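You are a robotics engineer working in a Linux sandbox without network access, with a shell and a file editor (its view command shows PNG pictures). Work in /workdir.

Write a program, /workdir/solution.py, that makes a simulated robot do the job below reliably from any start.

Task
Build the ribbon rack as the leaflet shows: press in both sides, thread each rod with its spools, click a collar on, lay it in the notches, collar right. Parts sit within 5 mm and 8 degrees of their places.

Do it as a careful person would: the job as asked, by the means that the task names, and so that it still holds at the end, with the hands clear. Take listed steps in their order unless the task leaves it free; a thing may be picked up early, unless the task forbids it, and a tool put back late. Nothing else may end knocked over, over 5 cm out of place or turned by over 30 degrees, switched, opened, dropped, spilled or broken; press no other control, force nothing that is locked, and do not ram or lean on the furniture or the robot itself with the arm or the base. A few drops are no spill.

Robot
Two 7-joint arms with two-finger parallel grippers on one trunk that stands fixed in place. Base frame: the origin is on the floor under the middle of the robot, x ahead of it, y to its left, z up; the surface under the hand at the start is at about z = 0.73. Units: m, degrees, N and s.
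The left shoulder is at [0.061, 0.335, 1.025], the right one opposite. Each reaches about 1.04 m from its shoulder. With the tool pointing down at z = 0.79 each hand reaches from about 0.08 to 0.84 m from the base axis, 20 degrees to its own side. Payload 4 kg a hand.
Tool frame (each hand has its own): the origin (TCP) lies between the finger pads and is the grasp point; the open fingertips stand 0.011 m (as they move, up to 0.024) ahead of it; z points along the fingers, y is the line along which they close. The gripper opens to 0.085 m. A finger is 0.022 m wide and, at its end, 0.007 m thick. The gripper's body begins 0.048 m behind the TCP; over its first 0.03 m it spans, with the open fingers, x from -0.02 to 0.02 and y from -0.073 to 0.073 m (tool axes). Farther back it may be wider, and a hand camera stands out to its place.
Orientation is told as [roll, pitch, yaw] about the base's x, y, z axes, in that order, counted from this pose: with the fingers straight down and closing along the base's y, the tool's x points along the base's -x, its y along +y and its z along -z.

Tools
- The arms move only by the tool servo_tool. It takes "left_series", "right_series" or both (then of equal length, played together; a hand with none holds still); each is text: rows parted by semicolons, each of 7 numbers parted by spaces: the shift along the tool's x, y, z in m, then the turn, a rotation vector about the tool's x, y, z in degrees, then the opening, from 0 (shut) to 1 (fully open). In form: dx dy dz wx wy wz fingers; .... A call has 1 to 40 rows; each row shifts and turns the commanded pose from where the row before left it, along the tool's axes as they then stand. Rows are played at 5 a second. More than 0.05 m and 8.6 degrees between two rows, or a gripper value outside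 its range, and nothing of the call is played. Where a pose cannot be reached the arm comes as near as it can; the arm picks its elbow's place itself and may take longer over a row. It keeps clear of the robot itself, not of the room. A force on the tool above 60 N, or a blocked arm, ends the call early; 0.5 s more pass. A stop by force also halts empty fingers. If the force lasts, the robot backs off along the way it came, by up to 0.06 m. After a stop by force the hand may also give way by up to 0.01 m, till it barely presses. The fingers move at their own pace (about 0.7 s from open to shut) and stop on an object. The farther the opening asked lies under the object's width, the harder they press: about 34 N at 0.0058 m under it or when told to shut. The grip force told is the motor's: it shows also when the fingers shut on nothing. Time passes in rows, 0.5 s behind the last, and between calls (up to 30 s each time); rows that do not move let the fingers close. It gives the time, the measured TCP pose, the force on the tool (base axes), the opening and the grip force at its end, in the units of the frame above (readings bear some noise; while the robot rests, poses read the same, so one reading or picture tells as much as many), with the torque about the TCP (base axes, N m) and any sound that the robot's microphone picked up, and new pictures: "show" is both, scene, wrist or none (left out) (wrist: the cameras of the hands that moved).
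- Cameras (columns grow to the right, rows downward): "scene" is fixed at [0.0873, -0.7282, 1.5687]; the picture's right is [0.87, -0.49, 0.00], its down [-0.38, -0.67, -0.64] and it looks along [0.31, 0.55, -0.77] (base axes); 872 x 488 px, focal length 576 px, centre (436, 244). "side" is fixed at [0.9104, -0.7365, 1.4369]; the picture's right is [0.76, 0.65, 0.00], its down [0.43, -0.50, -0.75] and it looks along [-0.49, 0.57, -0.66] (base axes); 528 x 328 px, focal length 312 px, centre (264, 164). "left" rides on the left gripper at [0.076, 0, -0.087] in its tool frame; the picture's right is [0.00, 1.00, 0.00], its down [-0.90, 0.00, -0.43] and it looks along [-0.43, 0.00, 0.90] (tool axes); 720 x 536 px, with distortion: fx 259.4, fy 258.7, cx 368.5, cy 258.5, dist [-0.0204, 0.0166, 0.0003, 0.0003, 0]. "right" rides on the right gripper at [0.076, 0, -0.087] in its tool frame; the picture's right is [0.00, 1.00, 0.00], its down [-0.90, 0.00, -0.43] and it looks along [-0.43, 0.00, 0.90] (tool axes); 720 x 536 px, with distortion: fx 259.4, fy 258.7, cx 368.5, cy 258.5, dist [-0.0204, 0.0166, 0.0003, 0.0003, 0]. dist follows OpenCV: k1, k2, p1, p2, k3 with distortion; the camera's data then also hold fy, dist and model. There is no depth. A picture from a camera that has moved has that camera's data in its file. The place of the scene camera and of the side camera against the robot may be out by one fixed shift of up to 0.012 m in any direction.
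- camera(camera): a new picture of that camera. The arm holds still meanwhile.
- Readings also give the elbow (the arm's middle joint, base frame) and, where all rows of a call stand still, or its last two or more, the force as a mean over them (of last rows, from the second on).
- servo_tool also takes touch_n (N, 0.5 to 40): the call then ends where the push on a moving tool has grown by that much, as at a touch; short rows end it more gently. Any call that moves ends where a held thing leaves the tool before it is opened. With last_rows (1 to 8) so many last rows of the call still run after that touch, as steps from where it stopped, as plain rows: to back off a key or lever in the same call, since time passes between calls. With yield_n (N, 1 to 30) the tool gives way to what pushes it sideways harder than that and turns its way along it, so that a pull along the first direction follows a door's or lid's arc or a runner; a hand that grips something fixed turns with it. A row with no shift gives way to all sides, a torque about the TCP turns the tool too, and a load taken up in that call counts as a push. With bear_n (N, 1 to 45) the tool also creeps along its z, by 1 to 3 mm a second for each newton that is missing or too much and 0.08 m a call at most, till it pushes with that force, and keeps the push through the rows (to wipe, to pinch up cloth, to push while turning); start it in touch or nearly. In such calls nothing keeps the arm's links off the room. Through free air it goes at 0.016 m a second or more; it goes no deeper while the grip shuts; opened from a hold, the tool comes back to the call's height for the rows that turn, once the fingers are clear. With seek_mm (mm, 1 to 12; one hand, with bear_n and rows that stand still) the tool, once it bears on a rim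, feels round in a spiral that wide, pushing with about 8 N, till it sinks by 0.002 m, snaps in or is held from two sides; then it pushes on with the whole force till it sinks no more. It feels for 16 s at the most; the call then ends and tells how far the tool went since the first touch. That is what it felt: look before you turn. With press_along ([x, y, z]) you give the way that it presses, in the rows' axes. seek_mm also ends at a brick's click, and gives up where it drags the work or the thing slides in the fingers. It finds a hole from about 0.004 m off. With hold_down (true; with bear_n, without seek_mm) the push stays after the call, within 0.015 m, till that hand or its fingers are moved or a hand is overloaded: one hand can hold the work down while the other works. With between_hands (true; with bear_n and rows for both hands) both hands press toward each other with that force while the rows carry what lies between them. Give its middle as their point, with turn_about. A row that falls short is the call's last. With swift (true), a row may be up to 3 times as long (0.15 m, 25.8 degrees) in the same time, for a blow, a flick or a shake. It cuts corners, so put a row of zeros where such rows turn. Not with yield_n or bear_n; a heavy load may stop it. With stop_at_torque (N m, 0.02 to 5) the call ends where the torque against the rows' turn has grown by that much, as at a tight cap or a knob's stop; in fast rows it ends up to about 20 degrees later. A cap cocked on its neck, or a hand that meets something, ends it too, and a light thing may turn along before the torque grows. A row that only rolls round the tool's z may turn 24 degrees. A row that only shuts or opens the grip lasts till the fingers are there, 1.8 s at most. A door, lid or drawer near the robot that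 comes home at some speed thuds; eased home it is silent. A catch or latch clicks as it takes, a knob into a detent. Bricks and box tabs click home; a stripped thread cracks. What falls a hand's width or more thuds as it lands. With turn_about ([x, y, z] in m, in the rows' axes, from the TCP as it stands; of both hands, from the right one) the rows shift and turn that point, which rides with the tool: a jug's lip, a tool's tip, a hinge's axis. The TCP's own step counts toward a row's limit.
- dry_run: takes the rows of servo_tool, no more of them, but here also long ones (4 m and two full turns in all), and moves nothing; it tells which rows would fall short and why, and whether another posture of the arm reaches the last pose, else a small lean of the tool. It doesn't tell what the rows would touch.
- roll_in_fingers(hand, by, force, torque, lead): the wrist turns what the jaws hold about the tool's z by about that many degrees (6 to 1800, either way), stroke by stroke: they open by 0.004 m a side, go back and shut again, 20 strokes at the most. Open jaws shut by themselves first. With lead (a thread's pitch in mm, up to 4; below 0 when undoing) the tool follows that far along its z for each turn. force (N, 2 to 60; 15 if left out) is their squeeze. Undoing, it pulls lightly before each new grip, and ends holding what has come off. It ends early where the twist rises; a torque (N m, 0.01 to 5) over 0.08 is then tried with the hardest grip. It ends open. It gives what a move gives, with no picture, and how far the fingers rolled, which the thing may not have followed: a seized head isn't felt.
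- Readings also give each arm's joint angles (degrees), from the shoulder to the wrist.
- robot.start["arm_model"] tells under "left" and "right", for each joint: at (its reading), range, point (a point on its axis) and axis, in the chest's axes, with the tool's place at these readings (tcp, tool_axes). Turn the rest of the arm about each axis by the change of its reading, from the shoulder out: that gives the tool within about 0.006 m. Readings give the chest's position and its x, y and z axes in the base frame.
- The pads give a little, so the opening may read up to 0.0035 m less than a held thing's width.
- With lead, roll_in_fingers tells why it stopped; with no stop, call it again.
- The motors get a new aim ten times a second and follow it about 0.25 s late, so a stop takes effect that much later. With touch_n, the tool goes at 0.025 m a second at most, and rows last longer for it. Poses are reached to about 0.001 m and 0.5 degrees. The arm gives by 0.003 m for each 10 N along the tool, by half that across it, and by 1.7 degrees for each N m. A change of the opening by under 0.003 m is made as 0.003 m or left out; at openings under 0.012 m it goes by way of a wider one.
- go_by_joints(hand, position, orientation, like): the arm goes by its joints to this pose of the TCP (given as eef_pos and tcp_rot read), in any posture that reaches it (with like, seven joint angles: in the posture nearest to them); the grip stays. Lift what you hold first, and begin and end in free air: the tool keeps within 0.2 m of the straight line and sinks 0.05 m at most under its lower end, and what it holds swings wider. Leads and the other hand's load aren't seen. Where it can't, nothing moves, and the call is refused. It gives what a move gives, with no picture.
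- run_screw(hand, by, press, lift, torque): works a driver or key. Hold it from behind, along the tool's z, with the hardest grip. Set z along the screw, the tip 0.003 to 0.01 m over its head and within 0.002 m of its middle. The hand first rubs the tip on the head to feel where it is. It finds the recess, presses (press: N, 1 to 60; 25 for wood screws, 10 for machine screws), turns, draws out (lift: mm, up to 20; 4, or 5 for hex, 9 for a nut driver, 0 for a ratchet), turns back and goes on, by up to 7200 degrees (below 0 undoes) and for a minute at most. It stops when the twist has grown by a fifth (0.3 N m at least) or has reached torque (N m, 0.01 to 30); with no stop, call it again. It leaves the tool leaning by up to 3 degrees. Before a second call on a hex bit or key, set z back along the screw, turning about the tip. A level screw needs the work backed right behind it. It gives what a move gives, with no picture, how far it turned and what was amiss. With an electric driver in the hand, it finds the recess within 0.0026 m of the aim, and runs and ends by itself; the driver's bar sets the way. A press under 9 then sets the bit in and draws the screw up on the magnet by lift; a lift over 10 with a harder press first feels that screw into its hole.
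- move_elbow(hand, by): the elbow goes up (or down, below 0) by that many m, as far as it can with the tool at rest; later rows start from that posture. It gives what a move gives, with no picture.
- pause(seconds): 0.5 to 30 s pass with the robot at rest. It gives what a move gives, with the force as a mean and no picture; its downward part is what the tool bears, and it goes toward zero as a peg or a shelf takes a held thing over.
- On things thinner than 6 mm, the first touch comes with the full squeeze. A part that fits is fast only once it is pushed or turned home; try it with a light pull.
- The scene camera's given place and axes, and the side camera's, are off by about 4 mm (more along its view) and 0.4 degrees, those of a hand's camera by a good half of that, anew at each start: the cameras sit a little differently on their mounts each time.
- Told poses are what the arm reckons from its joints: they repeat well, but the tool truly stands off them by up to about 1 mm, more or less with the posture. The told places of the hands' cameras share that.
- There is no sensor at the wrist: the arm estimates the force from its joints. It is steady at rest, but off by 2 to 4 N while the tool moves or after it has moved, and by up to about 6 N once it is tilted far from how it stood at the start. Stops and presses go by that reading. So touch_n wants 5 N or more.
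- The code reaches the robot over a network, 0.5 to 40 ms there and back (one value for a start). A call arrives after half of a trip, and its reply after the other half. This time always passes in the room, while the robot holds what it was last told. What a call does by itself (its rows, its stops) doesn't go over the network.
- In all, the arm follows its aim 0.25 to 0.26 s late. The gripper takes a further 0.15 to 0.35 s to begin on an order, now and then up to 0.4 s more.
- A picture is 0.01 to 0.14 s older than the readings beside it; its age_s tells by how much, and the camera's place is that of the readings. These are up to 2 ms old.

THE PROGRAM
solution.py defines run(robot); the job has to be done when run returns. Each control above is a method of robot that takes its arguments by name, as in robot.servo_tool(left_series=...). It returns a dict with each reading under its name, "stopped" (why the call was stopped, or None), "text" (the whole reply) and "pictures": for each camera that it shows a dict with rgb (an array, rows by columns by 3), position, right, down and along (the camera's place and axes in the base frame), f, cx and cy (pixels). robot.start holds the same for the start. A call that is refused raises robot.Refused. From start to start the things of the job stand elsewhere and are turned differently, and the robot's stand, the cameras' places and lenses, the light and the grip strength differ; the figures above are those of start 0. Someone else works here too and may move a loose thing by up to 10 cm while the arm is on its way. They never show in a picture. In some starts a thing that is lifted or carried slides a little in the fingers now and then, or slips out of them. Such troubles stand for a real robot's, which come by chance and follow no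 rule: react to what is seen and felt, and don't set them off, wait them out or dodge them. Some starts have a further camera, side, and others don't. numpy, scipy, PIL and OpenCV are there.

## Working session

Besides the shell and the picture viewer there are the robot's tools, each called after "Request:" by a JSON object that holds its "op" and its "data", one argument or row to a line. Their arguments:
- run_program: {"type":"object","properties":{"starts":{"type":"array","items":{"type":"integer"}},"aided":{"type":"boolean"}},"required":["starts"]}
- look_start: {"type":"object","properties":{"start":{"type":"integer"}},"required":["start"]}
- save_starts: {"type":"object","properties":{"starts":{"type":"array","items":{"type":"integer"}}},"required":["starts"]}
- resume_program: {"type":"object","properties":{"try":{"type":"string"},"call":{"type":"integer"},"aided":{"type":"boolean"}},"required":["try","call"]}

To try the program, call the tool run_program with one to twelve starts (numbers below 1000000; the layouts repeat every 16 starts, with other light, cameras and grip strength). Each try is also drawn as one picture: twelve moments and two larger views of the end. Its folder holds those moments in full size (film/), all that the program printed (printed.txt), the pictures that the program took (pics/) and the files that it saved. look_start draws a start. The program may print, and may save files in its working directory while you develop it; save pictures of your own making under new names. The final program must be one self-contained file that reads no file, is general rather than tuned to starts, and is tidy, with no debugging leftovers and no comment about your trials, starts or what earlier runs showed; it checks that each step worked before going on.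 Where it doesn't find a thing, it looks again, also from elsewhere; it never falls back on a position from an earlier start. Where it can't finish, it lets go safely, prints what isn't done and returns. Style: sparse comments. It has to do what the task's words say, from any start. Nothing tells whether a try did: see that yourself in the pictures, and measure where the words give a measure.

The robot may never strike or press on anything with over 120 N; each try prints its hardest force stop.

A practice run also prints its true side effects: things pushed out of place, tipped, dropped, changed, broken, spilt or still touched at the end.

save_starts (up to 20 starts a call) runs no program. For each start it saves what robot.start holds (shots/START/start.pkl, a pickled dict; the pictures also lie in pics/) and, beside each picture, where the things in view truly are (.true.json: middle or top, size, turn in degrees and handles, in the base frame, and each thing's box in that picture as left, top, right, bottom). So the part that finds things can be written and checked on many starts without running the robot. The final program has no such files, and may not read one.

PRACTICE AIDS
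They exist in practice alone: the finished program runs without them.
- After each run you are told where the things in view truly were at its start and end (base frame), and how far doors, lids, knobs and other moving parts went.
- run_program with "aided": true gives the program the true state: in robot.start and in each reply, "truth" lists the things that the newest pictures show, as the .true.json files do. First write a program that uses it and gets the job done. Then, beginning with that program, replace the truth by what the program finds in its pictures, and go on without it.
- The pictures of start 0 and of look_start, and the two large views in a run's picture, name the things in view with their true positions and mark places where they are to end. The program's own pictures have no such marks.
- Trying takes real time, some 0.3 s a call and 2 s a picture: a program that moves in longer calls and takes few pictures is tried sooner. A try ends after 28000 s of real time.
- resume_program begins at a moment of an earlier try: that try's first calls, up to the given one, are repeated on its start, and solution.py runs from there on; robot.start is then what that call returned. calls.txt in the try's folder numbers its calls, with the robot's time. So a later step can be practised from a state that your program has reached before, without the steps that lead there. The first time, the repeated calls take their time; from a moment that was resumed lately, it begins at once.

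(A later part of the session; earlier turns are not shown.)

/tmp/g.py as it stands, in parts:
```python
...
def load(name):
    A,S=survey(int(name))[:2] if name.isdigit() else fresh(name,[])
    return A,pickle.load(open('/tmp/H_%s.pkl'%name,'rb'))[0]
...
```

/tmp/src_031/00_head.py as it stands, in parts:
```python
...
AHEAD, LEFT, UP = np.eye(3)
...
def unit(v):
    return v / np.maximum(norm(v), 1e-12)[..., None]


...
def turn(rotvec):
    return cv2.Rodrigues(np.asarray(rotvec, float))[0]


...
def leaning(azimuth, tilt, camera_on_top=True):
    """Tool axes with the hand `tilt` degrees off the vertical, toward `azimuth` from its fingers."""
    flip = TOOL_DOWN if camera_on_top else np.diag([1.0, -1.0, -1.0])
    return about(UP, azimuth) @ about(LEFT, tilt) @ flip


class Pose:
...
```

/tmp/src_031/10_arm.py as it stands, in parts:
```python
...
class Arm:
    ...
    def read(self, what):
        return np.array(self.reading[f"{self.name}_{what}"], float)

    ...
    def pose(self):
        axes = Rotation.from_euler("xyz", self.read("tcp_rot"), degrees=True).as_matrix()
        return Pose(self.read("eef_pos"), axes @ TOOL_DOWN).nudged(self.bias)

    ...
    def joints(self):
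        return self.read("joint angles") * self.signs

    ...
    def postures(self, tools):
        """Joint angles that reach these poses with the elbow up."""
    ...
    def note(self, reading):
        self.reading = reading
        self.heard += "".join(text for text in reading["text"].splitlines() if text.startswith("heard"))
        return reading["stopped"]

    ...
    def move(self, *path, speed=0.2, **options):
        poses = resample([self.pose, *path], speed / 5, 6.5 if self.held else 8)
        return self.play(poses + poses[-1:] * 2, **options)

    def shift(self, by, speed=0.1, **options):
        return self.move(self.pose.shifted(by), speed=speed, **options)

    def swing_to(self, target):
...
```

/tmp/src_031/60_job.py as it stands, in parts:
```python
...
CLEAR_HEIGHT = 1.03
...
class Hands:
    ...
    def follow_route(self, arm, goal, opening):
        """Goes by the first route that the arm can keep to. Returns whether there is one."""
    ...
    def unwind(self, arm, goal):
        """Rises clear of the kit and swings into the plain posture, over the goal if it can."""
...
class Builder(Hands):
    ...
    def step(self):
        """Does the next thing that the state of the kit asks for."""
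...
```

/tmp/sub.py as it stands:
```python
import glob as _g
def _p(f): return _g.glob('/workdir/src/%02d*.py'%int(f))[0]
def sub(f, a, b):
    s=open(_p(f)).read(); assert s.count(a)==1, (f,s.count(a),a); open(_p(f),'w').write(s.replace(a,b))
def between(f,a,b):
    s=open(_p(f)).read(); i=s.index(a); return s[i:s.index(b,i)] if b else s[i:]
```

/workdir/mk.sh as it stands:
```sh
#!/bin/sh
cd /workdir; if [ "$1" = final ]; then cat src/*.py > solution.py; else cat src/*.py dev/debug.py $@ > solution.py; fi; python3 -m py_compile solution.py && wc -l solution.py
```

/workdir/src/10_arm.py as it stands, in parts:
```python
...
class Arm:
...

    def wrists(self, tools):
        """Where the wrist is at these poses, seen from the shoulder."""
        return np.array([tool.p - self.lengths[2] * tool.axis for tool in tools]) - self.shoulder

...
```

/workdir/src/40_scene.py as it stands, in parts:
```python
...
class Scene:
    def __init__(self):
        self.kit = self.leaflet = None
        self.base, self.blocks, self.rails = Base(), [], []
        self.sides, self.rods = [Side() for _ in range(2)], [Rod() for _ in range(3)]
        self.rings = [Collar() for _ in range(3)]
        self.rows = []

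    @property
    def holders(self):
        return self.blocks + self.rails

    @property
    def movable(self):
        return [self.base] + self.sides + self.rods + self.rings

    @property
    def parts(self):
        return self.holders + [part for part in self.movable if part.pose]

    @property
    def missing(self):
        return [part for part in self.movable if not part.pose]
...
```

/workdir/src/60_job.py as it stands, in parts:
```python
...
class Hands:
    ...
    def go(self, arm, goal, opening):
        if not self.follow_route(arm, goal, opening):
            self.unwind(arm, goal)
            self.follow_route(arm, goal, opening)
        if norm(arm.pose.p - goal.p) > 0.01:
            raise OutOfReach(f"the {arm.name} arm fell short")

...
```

```bash
cd /workdir; grep -E "shot [6-9] " runs/031_start98/log.txt | cut -c1-100; sed -n '/^  91.8/,/PRESS_SIDE/p' runs/031_start98/log.txt | grep -v "^ *[0-9.]*      \|swing: it\|dry:" | cut -c1-125 | awk '!/SWING/ || !s[$1]++' | sed -n 1,32p; echo; echo flipped:; grep -E "shot [0-9]+ .* j \[ *-?[0-9]+\. +-[0-9]" runs/0[23]*/log.txt | cut -d: -f1 | uniq -c; python3 - <<'E'
import pickle
st=pickle.load(open('/workdir/runs/031_start98/start.pkl','rb'))
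print(st['arm_model']['left']['range'])
E
awk '$2>42 && $2<76' runs/031_start98/calls.txt | tr '\n' ';'
```

```text
  34.1   shot 6 left bias [-0.4 -0.4 -0.3] j [-99. -46.  77. 127.  46.  45.  81.]
  37.0   shot 7 left bias [-1.  -0.7 -0.5] j [-104.  -54.   98.   92.   35.   72.   84.]
  39.7   shot 8 left bias [-0.9 -0.4 -0.2] j [-111.  -67.  102.   88.   18.   71.   72.]
  42.6   shot 9 left bias [-1.  -0.5 -0.1] j [-158.  -48.  126.   58.   24.   95.   21.]
  91.8   SWING left [-118.  -32.   89.  102.   23.   74.   59.] [-49.  41.   0.  56. -18.  65.  46.]
  94.6   SWING left [-118.  -32.   89.  102.   23.   74.   58.] [-54.  54.   0.  25.  -6.  93.  37.]
 112.4 LOOK_AGAIN
 116.5   shot 11 left bias [-0.1 -0.5  0. ] j [ 36.  10. -31. 119. -20.  41. 158.]
 124.8   shot 12 left bias [-0.4 -1.3 -0. ] j [ -12.   31.   32.   82.  -20.   74. -112.]
 126.9   shot 13 left bias [-0.4 -1.3  0.1] j [   4.   42.   22.   64.  -40.   99. -107.]
 131.0   shot 14 left bias [-1.1 -1.1 -0.1] j [-19.  39.   8.  58.  -4.  92. -42.]
 137.8   shot 15 right bias [-0.1 -0.2 -0.1] j [ 16.  31.  18.  77.  11.  81. -47.]
 142.3   shot 16 right bias [ 0.7  0.1 -0.6] j [   5.   14.  -10.  101.    2.   55. -152.]
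 145.4   shot 17 right bias [ 0.6  0.2 -0.2] j [  54.   27.  -12.   87.  -31.   51. -101.]
 148.7   shot 18 right bias [ 0.3  0.1 -0.7] j [   8.   51.  -26.   62.   19.   65. -120.]
 148.7   review 65/44 79/44 79/44 92/44 0/0 97/31 82/44 97/44 96/1074 76/728 75/705 72/920 71/764 89/491 82/462 85/452 89/613
 148.7   search rod (array([ -79.3, -292.3,   12.5]), array([ 0. ,  1. , -0.1]))
 148.7 STAND 2
 148.7   TAKE rod [ -79.3 -292.3   12.5] 0.93 left az87 tilt41 cam+0.7 in part [ -2.  -12.1  60.6] open 27
 189.3   shot 19 left bias [-1.  -0.3 -0.4] j [-30.  55. -26.  84. -32.  19.  80.]
 189.3   fit rod 73/105 moved [-0.2  1.9 -0.1] tilt 95.7
 204.7   shot 20 left bias [-0.3 -1.2  0.4] j [ 10.  46.  11. 118. -64.  69. -14.]
 204.7   fit block 63/44 moved [-0.1  1.2 -1.4] tilt 0.0
 204.7   measure az86 tilt54 cam-0.8 hold [-1.8 -0.1  2.8] [ 0.   0.5 -0. ] gap 11.2 supports 32/75 32/75 20/86 42/37 15/103 
 211.6   lower None
 214.8   shot 21 left bias [-0.4 -1.2  0.1] j [ 10.  44.  12. 118. -62.  70. -15.]
 214.8   fit rod 84/108 moved [-0.2  1.5 -2. ] tilt 0.0
 214.8 STAND 1
 214.8   TAKE rod [ 86.  170.   11.2] 1.94 left az221 tilt19 cam-0.3 in part [-10.5  -2.9  16.9] open 50
 240.7   shot 22 left bias [-0.1 -1.1 -0.3] j [-16.  40. -15.  98.  43.  44.  96.]
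 240.7   fit rod 81/126 moved [-0.1  0.1 -1.3] tilt 96.0
 256.9   shot 23 left bias [-0.4 -1.  -0.2] j [-48.  60. -29.  68.  51.  51. 118.]
 256.9   measure az160 tilt19 cam-0.3 hold [-0.5  0.   0.4] [-0.1  0.1 -0.3] gap 33.6 supports 51/44 43/42 46/39 37/46 46/45 
 262.8   lower None
 266.0   shot 24 left bias [-0.2 -1.1 -0.1] j [-48.  57. -30.  68.  50.  53. 120.]
 266.0   fit rod 82/125 moved [-0.8 -0.2 -1.3] tilt 96.2

flipped:
      3 runs/029_start83/log.txt
      5 runs/031_start98/log.txt
[[-175.0, 175.0], [-126.0, 126.0], [-175.0, 175.0], [2.0, 145.0], [-175.0, 175.0], [-117.0, 117.0], [-175.0, 175.0]]
33 42.6 s servo_tool;34 42.6 s camera;35 72.6 s dry_run;36 75.4 s servo_tool;37 75.4 s camera;
```

```bash
cd /workdir; awk '$2>=86.9 && $2<87.1' runs/031_start98/calls.txt | head -2; grep camera runs/031_start98/calls.txt | sed -n 7,11p; cat > /tmp/x2.py <<'E'
def run(robot):
    b = Builder(robot); a = b.arms["left"]
    def P(tag, r=None): print(tag, a.joints.round(), a.pose.p.round(3) * 1e3, "elbow", a.read("elbow") * 1e3, a.postures([a.pose])[0].round(), r or "")
    P("start")
    if a.pose.p[2] < 1.0: a.shift((1.03 - a.pose.p[2]) * UP); P("raised")
    r = a.swing_to(a.pose); P("swing", r)
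    if a.joints[1] < 0:
        r = a.note(robot.move_elbow(hand="left", by=0.3)); P("elbow", r)
        r = a.swing_to(a.pose); P("swing", r)
    if a.joints[1] < 0:
        near = Pose([*a.shoulder[:2] + 0.38 * unit(a.pose.p - a.shoulder)[:2], CLEAR_HEIGHT], leaning(180, 0))
        r = a.move(near); P("near", r)
        r = a.swing_to(a.pose); P("swing", r)
    if a.joints[1] < 0:
        r = a.note(robot.move_elbow(hand="left", by=0.3)); P("elbow", r)
        r = a.swing_to(a.pose); P("swing", r)
E
python3 dev/resume.py 031_start98 10 /tmp/x2.py
```

```text
45 87.0 s servo_tool
25 34.2 s camera
28 37.0 s camera
31 39.7 s camera
34 42.6 s camera
37 75.4 s camera
2345 solution.py
call 37
```

Request:
{"op": "resume_program", "data": {
  "try": "031_start98",
  "call": 25
}}

```text
start 98: the program ran to its end; ended at 50 s after 7 calls; force stops 0; side effects: none; picture: runs/032_start98/film.png
truly, at the start (base frame, m): spool rod middle [0.421, 0.278, 0.764], turned 44.0 degrees; red ribbon spool middle [0.514, -0.2, 0.75], turned -90.0 degrees; gold ribbon spool middle [0.514, 0.405, 0.75], turned -90.0 degrees; green ribbon spool middle [0.506, -0.357, 0.75], turned 81.0 degrees; white ribbon spool middle [0.613, 0.365, 0.75], turned 167.0 degrees; spool rod middle [0.611, 0.219, 0.751], turned -62.0 degrees; blue ribbon spool middle [0.426, 0.314, 0.75], turned -128.0 degrees; white ribbon spool middle [0.371, -0.327, 0.75], turned 49.0 degrees; pink ribbon spool middle [0.418, 0.481, 0.75], turned 124.0 degrees; red ribbon spool middle [0.689, 0.415, 0.75], turned -26.0 degrees; spool rod middle [0.619, 0.185, 0.815], turned -91.0 degrees; green ribbon spool middle [0.514, 0.32, 0.75], turned -90.0 degrees; pink ribbon spool middle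 [0.366, -0.191, 0.75], turned 117.0 degrees; gold ribbon spool middle [0.62, -0.331, 0.75], turned -55.0 degrees; blue ribbon spool middle [0.586, -0.23, 0.75], turned -111.0 degrees; stepped rack side middle [0.529, -0.075, 0.787], turned -90.0 degrees
truly, at the end (base frame, m): spool rod middle [0.421, 0.278, 0.764], turned 44.0 degrees; red ribbon spool middle [0.514, -0.2, 0.75], turned -90.0 degrees; gold ribbon spool middle [0.514, 0.405, 0.75], turned -90.0 degrees; green ribbon spool middle [0.506, -0.357, 0.75], turned 81.0 degrees; white ribbon spool middle [0.613, 0.365, 0.75], turned 167.0 degrees; spool rod middle [0.611, 0.219, 0.751], turned -62.0 degrees; blue ribbon spool middle [0.426, 0.314, 0.75], turned -128.0 degrees; white ribbon spool middle [0.371, -0.327, 0.75], turned 49.0 degrees; pink ribbon spool middle [0.418, 0.481, 0.75], turned 124.0 degrees; red ribbon spool middle [0.689, 0.415, 0.75], turned -26.0 degrees; spool rod middle [0.619, 0.185, 0.815], turned -91.0 degrees; green ribbon spool middle [0.514, 0.32, 0.75], turned -90.0 degrees; pink ribbon spool middle [0.366, -0.191, 0.75], turned 117.0 degrees; gold ribbon spool middle [0.62, -0.331, 0.75], turned -55.0 degrees; blue ribbon spool middle [0.586, -0.23, 0.75], turned -111.0 degrees; stepped rack side middle [0.529, -0.075, 0.787], turned -90.0 degrees
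start [-99. -46.  77. 127.  46.  45.  81.] [429. 298. 963.] elbow [ 117.8  623.8 1319.9] [ 17.   6.   0. 126. -40.  42. 170.] 
raised [-96. -45.  66. 119.  38.  56.  84.] [ 428.  298. 1030.] elbow [  98.8  621.1 1327. ] [ 17.  -1.  -0. 118. -32.  54. 159.] 
swing [  6.  -0.  10. 117. -31.  54. 158.] [ 429.  298. 1030.] elbow [  57.9  334.9 1445.9] [ 16.  -0.  -0. 118. -31.  54. 158.] 
elbow [  6.  -0.  10. 117. -31.  54. 158.] [ 428.  298. 1030.] elbow [  57.9  334.9 1445.9] [ 17.  -1.  -0. 118. -32.  54. 159.] 
swing [  6.  -0.  10. 117. -31.  54. 158.] [ 428.  298. 1030.] elbow [  57.9  334.9 1445.9] [ 17.  -1.  -0. 118. -32.  54. 159.] 
near [-6. 12.  1. 96. -0. 72. -4.] [ 444.  297. 1030.] elbow [ 145.   327.1 1437. ] [-5. 11.  0. 97.  0. 72. -4.] 
swing [-6. 12.  1. 96. -0. 72. -4.] [ 443.  297. 1030.] elbow [ 145.   327.1 1437. ] [-5. 11.  0. 97.  0. 72. -4.]
```

Request:
{"op": "resume_program", "data": {
  "try": "031_start98",
  "call": 34
}}

```text
start 98: the program ran to its end; ended at 53 s after 2 calls; force stops 0; side effects: none; picture: runs/033_start98/film.png
truly, at the start (base frame, m): spool rod middle [0.421, 0.278, 0.764], turned 44.0 degrees; red ribbon spool middle [0.514, -0.2, 0.75], turned -90.0 degrees; gold ribbon spool middle [0.514, 0.405, 0.75], turned -90.0 degrees; green ribbon spool middle [0.506, -0.357, 0.75], turned 81.0 degrees; white ribbon spool middle [0.613, 0.365, 0.75], turned 167.0 degrees; spool rod middle [0.611, 0.219, 0.751], turned -62.0 degrees; blue ribbon spool middle [0.426, 0.314, 0.75], turned -128.0 degrees; white ribbon spool middle [0.371, -0.327, 0.75], turned 49.0 degrees; pink ribbon spool middle [0.418, 0.481, 0.75], turned 124.0 degrees; red ribbon spool middle [0.689, 0.415, 0.75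], turned -26.0 degrees; spool rod middle [0.619, 0.185, 0.815], turned -91.0 degrees; green ribbon spool middle [0.514, 0.32, 0.75], turned -90.0 degrees; pink ribbon spool middle [0.366, -0.191, 0.75], turned 117.0 degrees; gold ribbon spool middle [0.62, -0.331, 0.75], turned -55.0 degrees; blue ribbon spool middle [0.586, -0.23, 0.75], turned -111.0 degrees; stepped rack side middle [0.529, -0.075, 0.787], turned -90.0 degrees
truly, at the end (base frame, m): spool rod middle [0.421, 0.278, 0.764], turned 44.0 degrees; red ribbon spool middle [0.514, -0.2, 0.75], turned -90.0 degrees; gold ribbon spool middle [0.514, 0.405, 0.75], turned -90.0 degrees; green ribbon spool middle [0.506, -0.357, 0.75], turned 81.0 degrees; white ribbon spool middle [0.613, 0.365, 0.75], turned 167.0 degrees; spool rod middle [0.611, 0.219, 0.751], turned -62.0 degrees; blue ribbon spool middle [0.426, 0.314, 0.75], turned -128.0 degrees; white ribbon spool middle [0.371, -0.327, 0.75], turned 49.0 degrees; pink ribbon spool middle [0.418, 0.481, 0.75], turned 124.0 degrees; red ribbon spool middle [0.689, 0.415, 0.75], turned -26.0 degrees; spool rod middle [0.619, 0.185, 0.815], turned -91.0 degrees; green ribbon spool middle [0.514, 0.32, 0.75], turned -90.0 degrees; pink ribbon spool middle [0.366, -0.191, 0.75], turned 117.0 degrees; gold ribbon spool middle [0.62, -0.331, 0.75], turned -55.0 degrees; blue ribbon spool middle [0.586, -0.23, 0.75], turned -111.0 degrees; stepped rack side middle [0.529, -0.075, 0.787], turned -90.0 degrees
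start [-158.  -48.  126.   59.   24.   95.   21.] [ 585.  258. 1007.] elbow [ 352.8  429.8 1309.9] [ -2.  39.   0.  59. -10.  93.  42.] 
swing [-2. 40. -1. 57. -9. 94. 42.] [ 585.  258. 1006.] elbow [ 331.8  327.1 1346. ] [-2. 40.  0. 58. -9. 93. 42.]
```

Request:
{"op": "resume_program", "data": {
  "try": "031_start98",
  "call": 45
}}

```text
start 98: the program ran to its end; ended at 100 s after 6 calls; force stops 0; side effects: none; picture: runs/034_start98/film.png
truly, at the start (base frame, m): spool rod middle [0.421, 0.278, 0.764], turned 44.0 degrees; red ribbon spool middle [0.514, -0.2, 0.75], turned -90.0 degrees; gold ribbon spool middle [0.514, 0.405, 0.75], turned -90.0 degrees; green ribbon spool middle [0.506, -0.357, 0.75], turned 81.0 degrees; white ribbon spool middle [0.613, 0.365, 0.75], turned 167.0 degrees; spool rod middle [0.611, 0.219, 0.751], turned -62.0 degrees; blue ribbon spool middle [0.426, 0.314, 0.75], turned -128.0 degrees; white ribbon spool middle [0.371, -0.327, 0.75], turned 49.0 degrees; pink ribbon spool middle [0.418, 0.481, 0.75], turned 124.0 degrees; red ribbon spool middle [0.689, 0.415, 0.75], turned -26.0 degrees; spool rod middle [0.619, 0.185, 0.815], turned -91.0 degrees; green ribbon spool middle [0.514, 0.32, 0.75], turned -90.0 degrees; pink ribbon spool middle [0.366, -0.191, 0.75], turned 117.0 degrees; gold ribbon spool middle [0.62, -0.331, 0.75], turned -55.0 degrees; blue ribbon spool middle [0.586, -0.23, 0.75], turned -111.0 degrees; stepped rack side middle [0.529, -0.075, 0.787], turned -90.0 degrees
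truly, at the end (base frame, m): spool rod middle [0.413, 0.277, 0.764], turned 13.0 degrees; red ribbon spool middle [0.514, -0.2, 0.75], turned -90.0 degrees; gold ribbon spool middle [0.514, 0.405, 0.75], turned -90.0 degrees; green ribbon spool middle [0.506, -0.357, 0.75], turned 81.0 degrees; white ribbon spool middle [0.613, 0.365, 0.75], turned 167.0 degrees; spool rod middle [0.611, 0.219, 0.751], turned -62.0 degrees; blue ribbon spool middle [0.426, 0.315, 0.75], turned -127.0 degrees; white ribbon spool middle [0.371, -0.327, 0.75], turned 49.0 degrees; pink ribbon spool middle [0.418, 0.481, 0.75], turned 124.0 degrees; red ribbon spool middle [0.689, 0.415, 0.75], turned -26.0 degrees; spool rod middle [0.619, 0.185, 0.815], turned -91.0 degrees; green ribbon spool middle [0.514, 0.32, 0.75], turned -90.0 degrees; pink ribbon spool middle [0.366, -0.191, 0.75], turned 117.0 degrees; gold ribbon spool middle [0.62, -0.331, 0.75], turned -55.0 degrees; blue ribbon spool middle [0.586, -0.23, 0.75], turned -111.0 degrees; stepped rack side middle [0.529, -0.075, 0.787], turned -90.0 degrees
start [-118.  -32.   89.  102.   23.   74.   58.] [ 420.  272. 1030.] elbow [ 173.   515.1 1385.9] [  0.   8.   0. 102. -11.  71.  96.] 
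swing [-118.  -32.   89.  102.   23.   74.   58.] [ 420.  272. 1030.] elbow [ 173.   515.1 1385.9] [  0.   8.   0. 102. -11.  71.  96.] it found no way there; nothing moved
elbow [-126.  -15.  117.  102.    3.   69.   83.] [ 420.  272. 1030.] elbow [ 132.2  403.3 1433. ] [  0.   8.   0. 102. -11.  71.  96.] 
swing [-126.  -15.  117.  102.    3.   69.   83.] [ 420.  272. 1030.] elbow [ 132.2  403.3 1433. ] [  0.   8.   0. 102. -11.  71.  96.] it found no way there; nothing moved
near [-152.  -14.  138.   97.   10.   72.  -17.] [ 440.  269. 1030.] elbow [ 156.  362. 1434.] [-9. 11.  0. 97.  0. 72. -9.] 
swing [-10.  12.   2.  96.   0.  72.  -9.] [ 441.  269. 1030.] elbow [ 147.   318.9 1436. ] [-9. 11.  0. 97.  0. 72. -9.]
```

```bash
cd /workdir; grep -h -A1 SWING runs/0[23]*/log.txt | grep -c SWING; grep -c "swing: " runs/0[23]*/log.txt | grep -v ":0" | tr '\n' ' '; echo; grep -E "shot [5-9] |shot 10 " runs/029_start83/log.txt | cut -c1-100; python3 - <<'E'
import pickle
for r in ('031_start98','029_start83'):
    st=pickle.load(open('/workdir/runs/%s/start.pkl'%r,'rb')); print(st['left_joint angles'], st['left_eef_pos'])
E
```

```text
37
runs/031_start98/log.txt:15 runs/034_start98/log.txt:2 
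  31.4   shot 5 right bias [-0.3  0.1 -0.1] j [ 34.  37.  13.  68.  31.  78. 120.]
  42.7   shot 6 left bias [ 0.2  0.9 -0.3] j [-158.  -38.   87.  113.   53.   79.  120.]
  53.3   shot 7 left bias [ 0.4  0.8 -0.2] j [-153.  -24.  141.   96.   12.   65. -150.]
  55.4   shot 8 left bias [0.6 0.5 0. ] j [-150.  -39.  133.   82.   -4.   74. -141.]
  64.8   shot 9 left bias [-0.2  1.  -0. ] j [-27.  39.   1.  57.  -2.  94. -56.]
  93.7   shot 10 left bias [0.3 1.  0.1] j [  2.  42. -10. 115. -50.  62. -28.]
[118.7, -44.9, 68.3, 94.1, 42.1, 102.1, 132.6] [0.4132, 0.3536, 1.0876]
[139.3, -45.0, 82.3, 86.8, 45.0, 97.7, 127.5] [0.475, 0.2632, 1.0644]
```

```bash
cd /workdir; export OMP_NUM_THREADS=1 OPENBLAS_NUM_THREADS=1; diff -r src /tmp/src_031 && echo same; cat > /tmp/a.py <<'E'
exec(open('/workdir/dev/off.py').read())
seen={}
for f in sorted(glob.glob('/workdir/runs/*/start.pkl')):
    n=int(f.split('_start')[1].split('/')[0]); st=pickle.load(open(f,'rb'))
    if st['time_s']>0 or n in seen: continue
    class R: start=st
    seen[n]=[Arm(R,h).joints for h in ('left','right')]
print(len(seen))
for n,J in sorted(seen.items()):
    for h,j in zip('LR',J):
        if j[1]<5 or j[5]<5 or abs(j[2])>75: print(n,n%16,h,j.round())
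E
python3 /tmp/a.py; grep -E "shot [0-9]+ .* j \[" runs/029*/log.txt runs/031*/log.txt | sed 's/.*j \[//; s/\]//' | awk '{print int(($2+100)/5)*5-100}' | sort -n | uniq -c | head -12
```

```text
same
52
2 2 L [ -59.   26.   83.   94.  -26.   83. -154.]
5 5 R [ -38.   32.  -77.   83.  -31.   89. -142.]
9 9 L [ 38.  36. -76.  82.  35.  88. 144.]
42 10 R [ -48.   33.  -86.   87.  -33.   90. -143.]
43 11 R [ -44.   37.  -86.   90.  -37.   87. -138.]
44 12 R [ -38.   35.  -80.   87.  -35.   87. -138.]
46 14 R [ -39.   38.  -82.   90.  -37.   85. -136.]
53 5 R [ 40.  35.  77.  93.  35.  80. 139.]
59 11 R [ -40.   32.  -79.   84.  -32.   89. -142.]
78 14 R [ -51.   38.  -92.   93.  -38.   88. -138.]
83 3 L [-139.  -45.   82.   87.   45.   98.  128.]
90 10 R [ -39.   39.  -82.   92.  -39.   84. -134.]
92 12 R [ -46.   32.  -84.   86.  -32.   90. -143.]
98 2 L [-119.  -45.   68.   94.   42.  102.  133.]
101 5 R [ -49.   38.  -90.   93.  -38.   88. -137.]
      1 -70
      1 -55
      2 -50
      1 -45
      2 -40
      1 -25
      3 5
     19 10
     34 15
     57 20
     82 25
    120 30
```

```bash
cd /workdir; cat > /tmp/e.py <<'E'
exec(open('/tmp/sub.py').read())
sub(60,'''        if not self.follow_route(arm, goal, opening):
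            self.unwind(arm, goal)
''','''        if arm.is_contorted or not self.follow_route(arm, goal, opening):
            self.unwind(arm, goal)
''')
sub(10,'''    def wrists(self, tools):
''','''    @property
    def is_contorted(self):
        """Whether the shoulder or the wrist is bent the wrong way round."""
        return self.joints[[1, 5]].min() < -12

    def wrists(self, tools):
''')
E
python3 /tmp/e.py; grep -E "shot [0-9]+ .* j \[" runs/02[1-9]*/log.txt runs/031*/log.txt | sed 's/.*j \[//; s/\]//' | awk '{print int(($6+100)/10)*10-100}' | sort -n | uniq -c | head -12
```

```text
      2 -20
      8 0
     50 10
    136 20
    269 30
    548 40
    784 50
    738 60
    555 70
    447 80
    513 90
     80 100
```

```bash
cd /workdir; cat > /tmp/e.py <<'E'
exec(open('/tmp/sub.py').read())
sub(10,'''        """Whether the shoulder or the wrist is bent the wrong way round."""
        return self.joints[[1, 5]].min() < -12
''','''        """Whether the shoulder is bent the wrong way round, which leaves it little room to turn."""
        return self.joints[1] < -12
''')
E
python3 /tmp/e.py; cat > /tmp/x3.py <<'E'
def run(robot):
    b = Builder(robot); b.step()
    print([a.joints.round() for a in b.arms.values()], "missing", *b.scene.missing)
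E
./mk.sh /tmp/x3.py
```

```text
2314 solution.py
```

Request:
{"op": "resume_program", "data": {
  "try": "031_start98",
  "call": 1
}}

```text
start 98: the program crashed; ended at 0 s after 0 calls; force stops 0; side effects: none; picture: runs/035_start98/film.png
truly, at the start (base frame, m): spool rod middle [0.421, 0.278, 0.764], turned 44.0 degrees; red ribbon spool middle [0.514, -0.2, 0.75], turned -90.0 degrees; gold ribbon spool middle [0.514, 0.405, 0.75], turned -90.0 degrees; green ribbon spool middle [0.506, -0.357, 0.75], turned 81.0 degrees; white ribbon spool middle [0.613, 0.365, 0.75], turned 167.0 degrees; spool rod middle [0.611, 0.219, 0.751], turned -62.0 degrees; blue ribbon spool middle [0.426, 0.314, 0.75], turned -128.0 degrees; white ribbon spool middle [0.371, -0.327, 0.75], turned 49.0 degrees; pink ribbon spool middle [0.418, 0.481, 0.75], turned 124.0 degrees; red ribbon spool middle [0.689, 0.415, 0.75], turned -26.0 degrees; spool rod middle [0.619, 0.185, 0.815], turned -91.0 degrees; green ribbon spool middle [0.514, 0.32, 0.75], turned -90.0 degrees; pink ribbon spool middle [0.366, -0.191, 0.75], turned 117.0 degrees; gold ribbon spool middle [0.62, -0.331, 0.75], turned -55.0 degrees; blue ribbon spool middle [0.586, -0.23, 0.75], turned -111.0 degrees; stepped rack side middle [0.529, -0.075, 0.787], turned -90.0 degrees
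truly, at the end (base frame, m): spool rod middle [0.421, 0.278, 0.764], turned 44.0 degrees; red ribbon spool middle [0.514, -0.2, 0.75], turned -90.0 degrees; gold ribbon spool middle [0.514, 0.405, 0.75], turned -90.0 degrees; green ribbon spool middle [0.506, -0.357, 0.75], turned 81.0 degrees; white ribbon spool middle [0.613, 0.365, 0.75], turned 167.0 degrees; spool rod middle [0.611, 0.219, 0.751], turned -62.0 degrees; blue ribbon spool middle [0.426, 0.314, 0.75], turned -128.0 degrees; white ribbon spool middle [0.371, -0.327, 0.75], turned 49.0 degrees; pink ribbon spool middle [0.418, 0.481, 0.75], turned 124.0 degrees; red ribbon spool middle [0.689, 0.415, 0.75], turned -26.0 degrees; spool rod middle [0.619, 0.185, 0.815], turned -91.0 degrees; green ribbon spool middle [0.514, 0.32, 0.75], turned -90.0 degrees; pink ribbon spool middle [0.366, -0.191, 0.75], turned 117.0 degrees; gold ribbon spool middle [0.62, -0.331, 0.75], turned -55.0 degrees; blue ribbon spool middle [0.586, -0.23, 0.75], turned -111.0 degrees; stepped rack side middle [0.529, -0.075, 0.787], turned -90.0 degrees
Traceback (most recent call last):
  File "solution.py", line 2313, in run
    b = Builder(robot); b.step()
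  File "solution.py", line 1978, in __init__
    super().__init__(robot)
    ~~~~~~~~~~~~~~~~^^^^^^^
  File "solution.py", line 2205, in <lambda>
    setattr(cls, name, lambda self, *a, **k: f(old, self, *a, **k))
                                             ~^^^^^^^^^^^^^^^^^^^^
  File "solution.py", line 2209, in _
    old(self, robot); _B[0] = self
    ~~~^^^^^^^^^^^^^
  File "solution.py", line 1671, in __init__
    self.arms = {name: Arm(robot, name) for name in ("left", "right")}
                       ~~~^^^^^^^^^^^^^
  File "solution.py", line 266, in __init__
    self.lens = Pose(CAMERA_ON_TOOL, self.pose.R.T @ camera_pose(robot.start["pictures"][name]).R)
                                                                 ~~~~~~~~~~~~~~~~~~~~~~~^^^^^^
KeyError: 'left'
```

```bash
cd /workdir; cut -c1-120 runs/035_start98/log.txt | head -20
```

```text
(no output)
```

```bash
cd /workdir; ./mk.sh; rm -rf /tmp/src_036; cp -r src /tmp/src_036
```

```text
2311 solution.py
```

Request:
{"op": "run_program", "data": {
  "starts": [98,83,99,102,103,106,108,111]
}}

```text
start 98: the program ran to its end; ended at 1026 s after 546 calls; force stops 0; side effects: none; picture: runs/036_start98/film.png
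truly, at the start (base frame, m): spool rod middle [0.421, 0.278, 0.764], turned 44.0 degrees; red ribbon spool middle [0.514, -0.2, 0.75], turned -90.0 degrees; gold ribbon spool middle [0.514, 0.405, 0.75], turned -90.0 degrees; green ribbon spool middle [0.506, -0.357, 0.75], turned 81.0 degrees; white ribbon spool middle [0.613, 0.365, 0.75], turned 167.0 degrees; spool rod middle [0.611, 0.219, 0.751], turned -62.0 degrees; blue ribbon spool middle [0.426, 0.314, 0.75], turned -128.0 degrees; white ribbon spool middle [0.371, -0.327, 0.75], turned 49.0 degrees; pink ribbon spool middle [0.418, 0.481, 0.75], turned 124.0 degrees; red ribbon spool middle [0.689, 0.415, 0.75], turned -26.0 degrees; spool rod middle [0.619, 0.185, 0.815], turned -91.0 degrees; green ribbon spool middle [0.514, 0.32, 0.75], turned -90.0 degrees; pink ribbon spool middle [0.366, -0.191, 0.75], turned 117.0 degrees; gold ribbon spool middle [0.62, -0.331, 0.75], turned -55.0 degrees; blue ribbon spool middle [0.586, -0.23, 0.75], turned -111.0 degrees; stepped rack side middle [0.529, -0.075, 0.787], turned -90.0 degrees
truly, at the end (base frame, m): spool rod middle [0.592, 0.05, 0.829], turned 0.0 degrees; red ribbon spool middle [0.468, 0.086, 0.796], turned 0.0 degrees; gold ribbon spool middle [0.468, 0.064, 0.796], turned -180.0 degrees; green ribbon spool middle [0.468, 0.041, 0.796], turned 0.0 degrees; white ribbon spool middle [0.53, 0.063, 0.812], turned -180.0 degrees; spool rod middle [0.53, 0.05, 0.813], turned 0.0 degrees; blue ribbon spool middle [0.529, 0.085, 0.812], turned 0.0 degrees; white ribbon spool middle [0.468, 0.019, 0.796], turned 0.0 degrees; pink ribbon spool middle [0.529, 0.04, 0.812], turned 0.0 degrees; red ribbon spool middle [0.53, 0.018, 0.812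], turned 0.0 degrees; spool rod middle [0.468, 0.051, 0.797], turned -180.0 degrees; green ribbon spool middle [0.592, 0.086, 0.828], turned -180.0 degrees; pink ribbon spool middle [0.592, 0.063, 0.828], turned -180.0 degrees; gold ribbon spool middle [0.592, 0.041, 0.828], turned 0.0 degrees; blue ribbon spool middle [0.592, 0.019, 0.828], turned 0.0 degrees; stepped rack side middle [0.529, 0.112, 0.795], turned -90.0 degrees
OK ['580:the pink spool slipped out of the fingers']

start 83: the program ran to its end; ended at 953 s after 514 calls; force stops 0; side effects: none; picture: runs/036_start83/film.png
truly, at the start (base frame, m): spool rod middle [0.335, 0.065, 0.811], turned -162.0 degrees; red ribbon spool middle [0.454, -0.372, 0.75], turned -110.0 degrees; gold ribbon spool middle [0.464, 0.305, 0.75], turned -90.0 degrees; green ribbon spool middle [0.451, -0.452, 0.75], turned 161.0 degrees; white ribbon spool middle [0.634, 0.212, 0.75], turned 2.0 degrees; spool rod middle [0.469, 0.085, 0.815], turned -84.0 degrees; blue ribbon spool middle [0.389, 0.256, 0.75], turned 75.0 degrees; white ribbon spool middle [0.336, -0.397, 0.75], turned -31.0 degrees; pink ribbon spool middle [0.369, 0.381, 0.75], turned 180.0 degrees; red ribbon spool middle [0.633, 0.287, 0.75], turned -46.0 degrees; spool rod middle [0.47, 0.114, 0.751], turned 67.0 degrees; green ribbon spool middle [0.461, 0.228, 0.75], turned -171.0 degrees; pink ribbon spool middle [0.369, -0.3, 0.75], turned -90.0 degrees; gold ribbon spool middle [0.588, -0.451, 0.75], turned 32.0 degrees; blue ribbon spool middle [0.64, -0.365, 0.75], turned 111.0 degrees; stepped rack side middle [0.479, -0.175, 0.787], turned -90.0 degrees
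truly, at the end (base frame, m): spool rod middle [0.541, -0.05, 0.829], turned 0.0 degrees; red ribbon spool middle [0.418, -0.014, 0.796], turned 0.0 degrees; gold ribbon spool middle [0.541, -0.06, 0.828], turned 0.0 degrees; green ribbon spool middle [0.418, -0.059, 0.796], turned -180.0 degrees; white ribbon spool middle [0.48, -0.037, 0.812], turned 0.0 degrees; spool rod middle [0.48, -0.05, 0.813], turned 0.0 degrees; blue ribbon spool middle [0.48, -0.015, 0.812], turned 180.0 degrees; white ribbon spool middle [0.418, -0.081, 0.796], turned 0.0 degrees; pink ribbon spool middle [0.541, -0.038, 0.828], turned 0.0 degrees; red ribbon spool middle [0.48, -0.081, 0.812], turned 0.0 degrees; spool rod middle [0.418, -0.05, 0.797], turned 0.0 degrees; green ribbon spool middle [0.541, -0.015, 0.828], turned 0.0 degrees; pink ribbon spool middle [0.48, -0.059, 0.812], turned 0.0 degrees; gold ribbon spool middle [0.418, -0.037, 0.796], turned -179.0 degrees; blue ribbon spool middle [0.541, -0.082, 0.828], turned 0.0 degrees; stepped rack side middle [0.479, 0.012, 0.795], turned -90.0 degrees
OK ['131:the rod slipped out of the fingers']

start 99: the program ran to its end; ended at 1075 s after 580 calls; force stops 0; side effects: none; picture: runs/036_start99/film.png
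truly, at the start (base frame, m): spool rod middle [0.335, 0.065, 0.811], turned -162.0 degrees; red ribbon spool middle [0.454, -0.372, 0.75], turned -110.0 degrees; gold ribbon spool middle [0.464, 0.305, 0.75], turned -90.0 degrees; green ribbon spool middle [0.451, -0.452, 0.75], turned 161.0 degrees; white ribbon spool middle [0.634, 0.212, 0.75], turned 2.0 degrees; spool rod middle [0.469, 0.085, 0.815], turned -84.0 degrees; blue ribbon spool middle [0.389, 0.256, 0.75], turned 75.0 degrees; white ribbon spool middle [0.336, -0.397, 0.75], turned -31.0 degrees; pink ribbon spool middle [0.369, 0.381, 0.75], turned 180.0 degrees; red ribbon spool middle [0.633, 0.287, 0.75], turned -46.0 degrees; spool rod middle [0.47, 0.114, 0.751], turned 67.0 degrees; green ribbon spool middle [0.461, 0.228, 0.75], turned -171.0 degrees; pink ribbon spool middle [0.369, -0.3, 0.75], turned -90.0 degrees; gold ribbon spool middle [0.588, -0.451, 0.75], turned 32.0 degrees; blue ribbon spool middle [0.64, -0.365, 0.75], turned 111.0 degrees; stepped rack side middle [0.479, -0.175, 0.787], turned -90.0 degrees
truly, at the end (base frame, m): spool rod middle [0.542, -0.051, 0.829], turned 0.0 degrees; red ribbon spool middle [0.418, -0.015, 0.796], turned 180.0 degrees; gold ribbon spool middle [0.542, -0.06, 0.828], turned 0.0 degrees; green ribbon spool middle [0.418, -0.06, 0.796], turned 180.0 degrees; white ribbon spool middle [0.48, -0.038, 0.812], turned 0.0 degrees; spool rod middle [0.48, -0.05, 0.813], turned 0.0 degrees; blue ribbon spool middle [0.542, -0.083, 0.828], turned -180.0 degrees; white ribbon spool middle [0.417, -0.082, 0.796], turned 0.0 degrees; pink ribbon spool middle [0.542, -0.038, 0.828], turned 0.0 degrees; red ribbon spool middle [0.48, -0.082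, 0.812], turned 0.0 degrees; spool rod middle [0.418, -0.05, 0.797], turned 180.0 degrees; green ribbon spool middle [0.542, -0.016, 0.828], turned 0.0 degrees; pink ribbon spool middle [0.48, -0.06, 0.812], turned 0.0 degrees; gold ribbon spool middle [0.418, -0.038, 0.796], turned 180.0 degrees; blue ribbon spool middle [0.48, -0.015, 0.812], turned -180.0 degrees; stepped rack side middle [0.479, 0.011, 0.795], turned -90.0 degrees
OK ['126:the rod was missed', '238:the rod slipped out of the fingers']

start 102: the program ran to its end; ended at 1332 s after 767 calls; force stops 0; side effects: none; picture: runs/036_start102/film.png
truly, at the start (base frame, m): spool rod middle [0.652, 0.13, 0.751], turned -92.0 degrees; red ribbon spool middle [0.664, -0.3, 0.75], turned -90.0 degrees; gold ribbon spool middle [0.664, 0.305, 0.75], turned -90.0 degrees; green ribbon spool middle [0.718, -0.48, 0.75], turned -159.0 degrees; white ribbon spool middle [0.759, 0.22, 0.75], turned -90.0 degrees; spool rod middle [0.669, 0.085, 0.815], turned -90.0 degrees; blue ribbon spool middle [0.579, 0.231, 0.75], turned -66.0 degrees; white ribbon spool middle [0.542, -0.441, 0.75], turned -162.0 degrees; pink ribbon spool middle [0.569, 0.305, 0.75], turned -90.0 degrees; red ribbon spool middle [0.863, 0.249, 0.75], turned -106.0 degrees; spool rod middle [0.777, -0.003, 0.763], turned 0.0 degrees; green ribbon spool middle [0.664, 0.22, 0.75], turned -90.0 degrees; pink ribbon spool middle [0.569, -0.3, 0.75], turned -90.0 degrees; gold ribbon spool middle [0.826, -0.434, 0.75], turned -65.0 degrees; blue ribbon spool middle [0.735, -0.392, 0.75], turned -86.0 degrees; stepped rack side middle [0.679, -0.175, 0.787], turned -90.0 degrees
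truly, at the end (base frame, m): spool rod middle [0.739, -0.05, 0.829], turned 0.0 degrees; red ribbon spool middle [0.677, -0.083, 0.812], turned 0.0 degrees; gold ribbon spool middle [0.739, -0.059, 0.828], turned 0.0 degrees; green ribbon spool middle [0.739, -0.015, 0.828], turned 0.0 degrees; white ribbon spool middle [0.616, -0.082, 0.796], turned 180.0 degrees; spool rod middle [0.677, -0.051, 0.813], turned 0.0 degrees; blue ribbon spool middle [0.739, -0.082, 0.828], turned 0.0 degrees; white ribbon spool middle [0.677, -0.039, 0.812], turned -180.0 degrees; pink ribbon spool middle [0.677, -0.061, 0.812], turned 0.0 degrees; red ribbon spool middle [0.615, -0.014, 0.796], turned 180.0 degrees; spool rod middle [0.616, -0.05, 0.797], turned 0.0 degrees; green ribbon spool middle [0.616, -0.06, 0.796], turned 180.0 degrees; pink ribbon spool middle [0.739, -0.037, 0.828], turned 180.0 degrees; gold ribbon spool middle [0.616, -0.037, 0.796], turned 1.0 degrees; blue ribbon spool middle [0.677, -0.016, 0.812], turned 0.0 degrees; stepped rack side middle [0.677, -0.111, 0.795], turned -90.0 degrees
OK ['142:the rod is not where it should be', '246:the right arm fell short', '378:the side does not go in', '477:the side had to be pushed free', '702:the pink spool slipped out of the fingers']

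start 103: the program ran to its end; ended at 928 s after 510 calls; force stops 0; side effects: none; picture: runs/036_start103/film.png
truly, at the start (base frame, m): spool rod middle [0.468, 0.186, 0.815], turned -92.0 degrees; red ribbon spool middle [0.552, -0.188, 0.75], turned 53.0 degrees; gold ribbon spool middle [0.564, 0.405, 0.75], turned -90.0 degrees; green ribbon spool middle [0.575, -0.323, 0.75], turned 108.0 degrees; white ribbon spool middle [0.684, 0.336, 0.75], turned 10.0 degrees; spool rod middle [0.474, 0.148, 0.751], turned -55.0 degrees; blue ribbon spool middle [0.485, 0.359, 0.75], turned -113.0 degrees; white ribbon spool middle [0.453, -0.358, 0.75], turned -98.0 degrees; pink ribbon spool middle [0.448, 0.445, 0.75], turned 29.0 degrees; red ribbon spool middle [0.705, 0.482, 0.75], turned 142.0 degrees; spool rod middle [0.669, 0.185, 0.815], turned -90.0 degrees; green ribbon spool middle [0.564, 0.32, 0.75], turned -90.0 degrees; pink ribbon spool middle [0.423, -0.182, 0.75], turned -164.0 degrees; gold ribbon spool middle [0.698, -0.317, 0.75], turned -152.0 degrees; blue ribbon spool middle [0.659, -0.2, 0.75], turned -90.0 degrees; stepped rack side middle [0.579, -0.075, 0.787], turned -90.0 degrees
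truly, at the end (base frame, m): spool rod middle [0.642, 0.052, 0.829], turned 0.0 degrees; red ribbon spool middle [0.518, 0.088, 0.796], turned 180.0 degrees; gold ribbon spool middle [0.642, 0.043, 0.828], turned 0.0 degrees; green ribbon spool middle [0.642, 0.088, 0.828], turned 0.0 degrees; white ribbon spool middle [0.58, 0.065, 0.812], turned 0.0 degrees; spool rod middle [0.58, 0.051, 0.813], turned 180.0 degrees; blue ribbon spool middle [0.58, 0.087, 0.812], turned 180.0 degrees; white ribbon spool middle [0.518, 0.021, 0.796], turned 0.0 degrees; pink ribbon spool middle [0.58, 0.042, 0.812], turned 0.0 degrees; red ribbon spool middle [0.58, 0.02, 0.812], turned 180.0 degrees; spool rod middle [0.518, 0.052, 0.797], turned 0.0 degrees; green ribbon spool middle [0.518, 0.043, 0.796], turned 180.0 degrees; pink ribbon spool middle [0.642, 0.065, 0.828], turned 0.0 degrees; gold ribbon spool middle [0.518, 0.066, 0.796], turned 180.0 degrees; blue ribbon spool middle [0.642, 0.021, 0.828], turned 0.0 degrees; stepped rack side middle [0.58, 0.114, 0.795], turned -90.0 degrees
OK ['555:the collar slipped out of the fingers']

start 106: the program ran to its end; ended at 876 s after 497 calls; force stops 0; side effects: none; picture: runs/036_start106/film.png
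truly, at the start (base frame, m): spool rod middle [0.419, -0.015, 0.815], turned -90.0 degrees; red ribbon spool middle [0.491, -0.385, 0.75], turned 152.0 degrees; gold ribbon spool middle [0.514, 0.205, 0.75], turned -90.0 degrees; green ribbon spool middle [0.562, -0.568, 0.75], turned 75.0 degrees; white ribbon spool middle [0.663, 0.129, 0.75], turned 143.0 degrees; spool rod middle [0.519, -0.014, 0.815], turned -94.0 degrees; blue ribbon spool middle [0.431, 0.109, 0.75], turned -179.0 degrees; white ribbon spool middle [0.459, -0.507, 0.75], turned -78.0 degrees; pink ribbon spool middle [0.409, 0.276, 0.75], turned 160.0 degrees; red ribbon spool middle [0.625, 0.287, 0.75], turned -81.0 degrees; spool rod middle [0.513, -0.041, 0.751], turned 70.0 degrees; green ribbon spool middle [0.514, 0.12, 0.75], turned -90.0 degrees; pink ribbon spool middle [0.419, -0.4, 0.75], turned -90.0 degrees; gold ribbon spool middle [0.704, -0.427, 0.75], turned 86.0 degrees; blue ribbon spool middle [0.577, -0.396, 0.75], turned 145.0 degrees; stepped rack side middle [0.529, -0.275, 0.787], turned -90.0 degrees
truly, at the end (base frame, m): spool rod middle [0.59, -0.148, 0.829], turned 0.0 degrees; red ribbon spool middle [0.466, -0.112, 0.796], turned 180.0 degrees; gold ribbon spool middle [0.59, -0.157, 0.828], turned 0.0 degrees; green ribbon spool middle [0.59, -0.112, 0.828], turned 0.0 degrees; white ribbon spool middle [0.528, -0.136, 0.812], turned 180.0 degrees; spool rod middle [0.528, -0.149, 0.813], turned 0.0 degrees; blue ribbon spool middle [0.59, -0.179, 0.828], turned 0.0 degrees; white ribbon spool middle [0.466, -0.179, 0.796], turned 0.0 degrees; pink ribbon spool middle [0.59, -0.135, 0.828], turned 0.0 degrees; red ribbon spool middle [0.528, -0.18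, 0.812], turned 0.0 degrees; spool rod middle [0.466, -0.147, 0.797], turned 0.0 degrees; green ribbon spool middle [0.466, -0.157, 0.796], turned 180.0 degrees; pink ribbon spool middle [0.528, -0.158, 0.812], turned 0.0 degrees; gold ribbon spool middle [0.466, -0.134, 0.796], turned 180.0 degrees; blue ribbon spool middle [0.528, -0.113, 0.812], turned 180.0 degrees; stepped rack side middle [0.528, -0.21, 0.795], turned -90.0 degrees
OK []

start 108: the program ran to its end; ended at 880 s after 513 calls; force stops 0; side effects: none; picture: runs/036_start108/film.png
truly, at the start (base frame, m): spool rod middle [0.519, -0.015, 0.815], turned -90.0 degrees; red ribbon spool middle [0.571, -0.406, 0.75], turned -55.0 degrees; gold ribbon spool middle [0.614, 0.205, 0.75], turned -90.0 degrees; green ribbon spool middle [0.596, -0.533, 0.75], turned -47.0 degrees; white ribbon spool middle [0.761, 0.13, 0.75], turned 64.0 degrees; spool rod middle [0.715, -0.044, 0.751], turned -126.0 degrees; blue ribbon spool middle [0.525, 0.166, 0.75], turned 47.0 degrees; white ribbon spool middle [0.51, -0.554, 0.75], turned -178.0 degrees; pink ribbon spool middle [0.499, 0.261, 0.75], turned 59.0 degrees; red ribbon spool middle [0.72, 0.228, 0.75], turned 95.0 degrees; spool rod middle [0.719, -0.015, 0.815], turned -90.0 degrees; green ribbon spool middle [0.614, 0.12, 0.75], turned -90.0 degrees; pink ribbon spool middle [0.452, -0.389, 0.75], turned 92.0 degrees; gold ribbon spool middle [0.712, -0.572, 0.75], turned 5.0 degrees; blue ribbon spool middle [0.709, -0.4, 0.75], turned -90.0 degrees; stepped rack side middle [0.629, -0.275, 0.787], turned -90.0 degrees
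truly, at the end (base frame, m): spool rod middle [0.69, -0.146, 0.829], turned -180.0 degrees; red ribbon spool middle [0.567, -0.115, 0.796], turned 0.0 degrees; gold ribbon spool middle [0.691, -0.156, 0.828], turned -180.0 degrees; green ribbon spool middle [0.691, -0.112, 0.828], turned -180.0 degrees; white ribbon spool middle [0.629, -0.136, 0.812], turned 0.0 degrees; spool rod middle [0.629, -0.149, 0.813], turned 0.0 degrees; blue ribbon spool middle [0.69, -0.178, 0.828], turned -180.0 degrees; white ribbon spool middle [0.567, -0.182, 0.796], turned 0.0 degrees; pink ribbon spool middle [0.69, -0.134, 0.828], turned -180.0 degrees; red ribbon spool middle [0.629, -0.18, 0.812], turned 180.0 degrees; spool rod middle [0.567, -0.15, 0.797], turned 0.0 degrees; green ribbon spool middle [0.567, -0.16, 0.796], turned -180.0 degrees; pink ribbon spool middle [0.629, -0.158, 0.812], turned 180.0 degrees; gold ribbon spool middle [0.567, -0.137, 0.796], turned 0.0 degrees; blue ribbon spool middle [0.629, -0.113, 0.812], turned 0.0 degrees; stepped rack side middle [0.629, -0.087, 0.795], turned -90.0 degrees
OK []

start 111: the program ran to its end; ended at 894 s after 498 calls; force stops 0; side effects: none; picture: runs/036_start111/film.png
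truly, at the start (base frame, m): spool rod middle [0.562, 0.132, 0.751], turned -84.0 degrees; red ribbon spool middle [0.563, -0.292, 0.75], turned -6.0 degrees; gold ribbon spool middle [0.564, 0.305, 0.75], turned -90.0 degrees; green ribbon spool middle [0.593, -0.467, 0.75], turned 104.0 degrees; white ribbon spool middle [0.736, 0.225, 0.75], turned -89.0 degrees; spool rod middle [0.666, 0.038, 0.759], turned 74.0 degrees; blue ribbon spool middle [0.469, 0.22, 0.75], turned -90.0 degrees; white ribbon spool middle [0.505, -0.458, 0.75], turned 84.0 degrees; pink ribbon spool middle [0.436, 0.293, 0.75], turned 34.0 degrees; red ribbon spool middle [0.707, 0.319, 0.75], turned 1.0 degrees; spool rod middle [0.669, 0.085, 0.815], turned -90.0 degrees; green ribbon spool middle [0.55, 0.231, 0.75], turned 8.0 degrees; pink ribbon spool middle [0.457, -0.356, 0.75], turned -30.0 degrees; gold ribbon spool middle [0.706, -0.464, 0.75], turned 153.0 degrees; blue ribbon spool middle [0.726, -0.314, 0.75], turned 178.0 degrees; stepped rack side middle [0.579, -0.175, 0.787], turned -90.0 degrees
truly, at the end (base frame, m): spool rod middle [0.58, -0.049, 0.813], turned 180.0 degrees; red ribbon spool middle [0.518, -0.014, 0.796], turned 0.0 degrees; gold ribbon spool middle [0.517, -0.036, 0.796], turned 0.0 degrees; green ribbon spool middle [0.641, -0.014, 0.828], turned 0.0 degrees; white ribbon spool middle [0.58, -0.037, 0.812], turned 0.0 degrees; spool rod middle [0.641, -0.049, 0.829], turned 0.0 degrees; blue ribbon spool middle [0.58, -0.014, 0.812], turned 0.0 degrees; white ribbon spool middle [0.518, -0.081, 0.796], turned 180.0 degrees; pink ribbon spool middle [0.641, -0.036, 0.828], turned 180.0 degrees; red ribbon spool middle [0.58, -0.081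, 0.812], turned 0.0 degrees; spool rod middle [0.517, -0.049, 0.797], turned 0.0 degrees; green ribbon spool middle [0.518, -0.059, 0.796], turned 0.0 degrees; pink ribbon spool middle [0.58, -0.059, 0.812], turned 0.0 degrees; gold ribbon spool middle [0.642, -0.058, 0.828], turned 0.0 degrees; blue ribbon spool middle [0.641, -0.081, 0.828], turned 0.0 degrees; stepped rack side middle [0.579, -0.111, 0.795], turned -90.0 degrees
OK []
```

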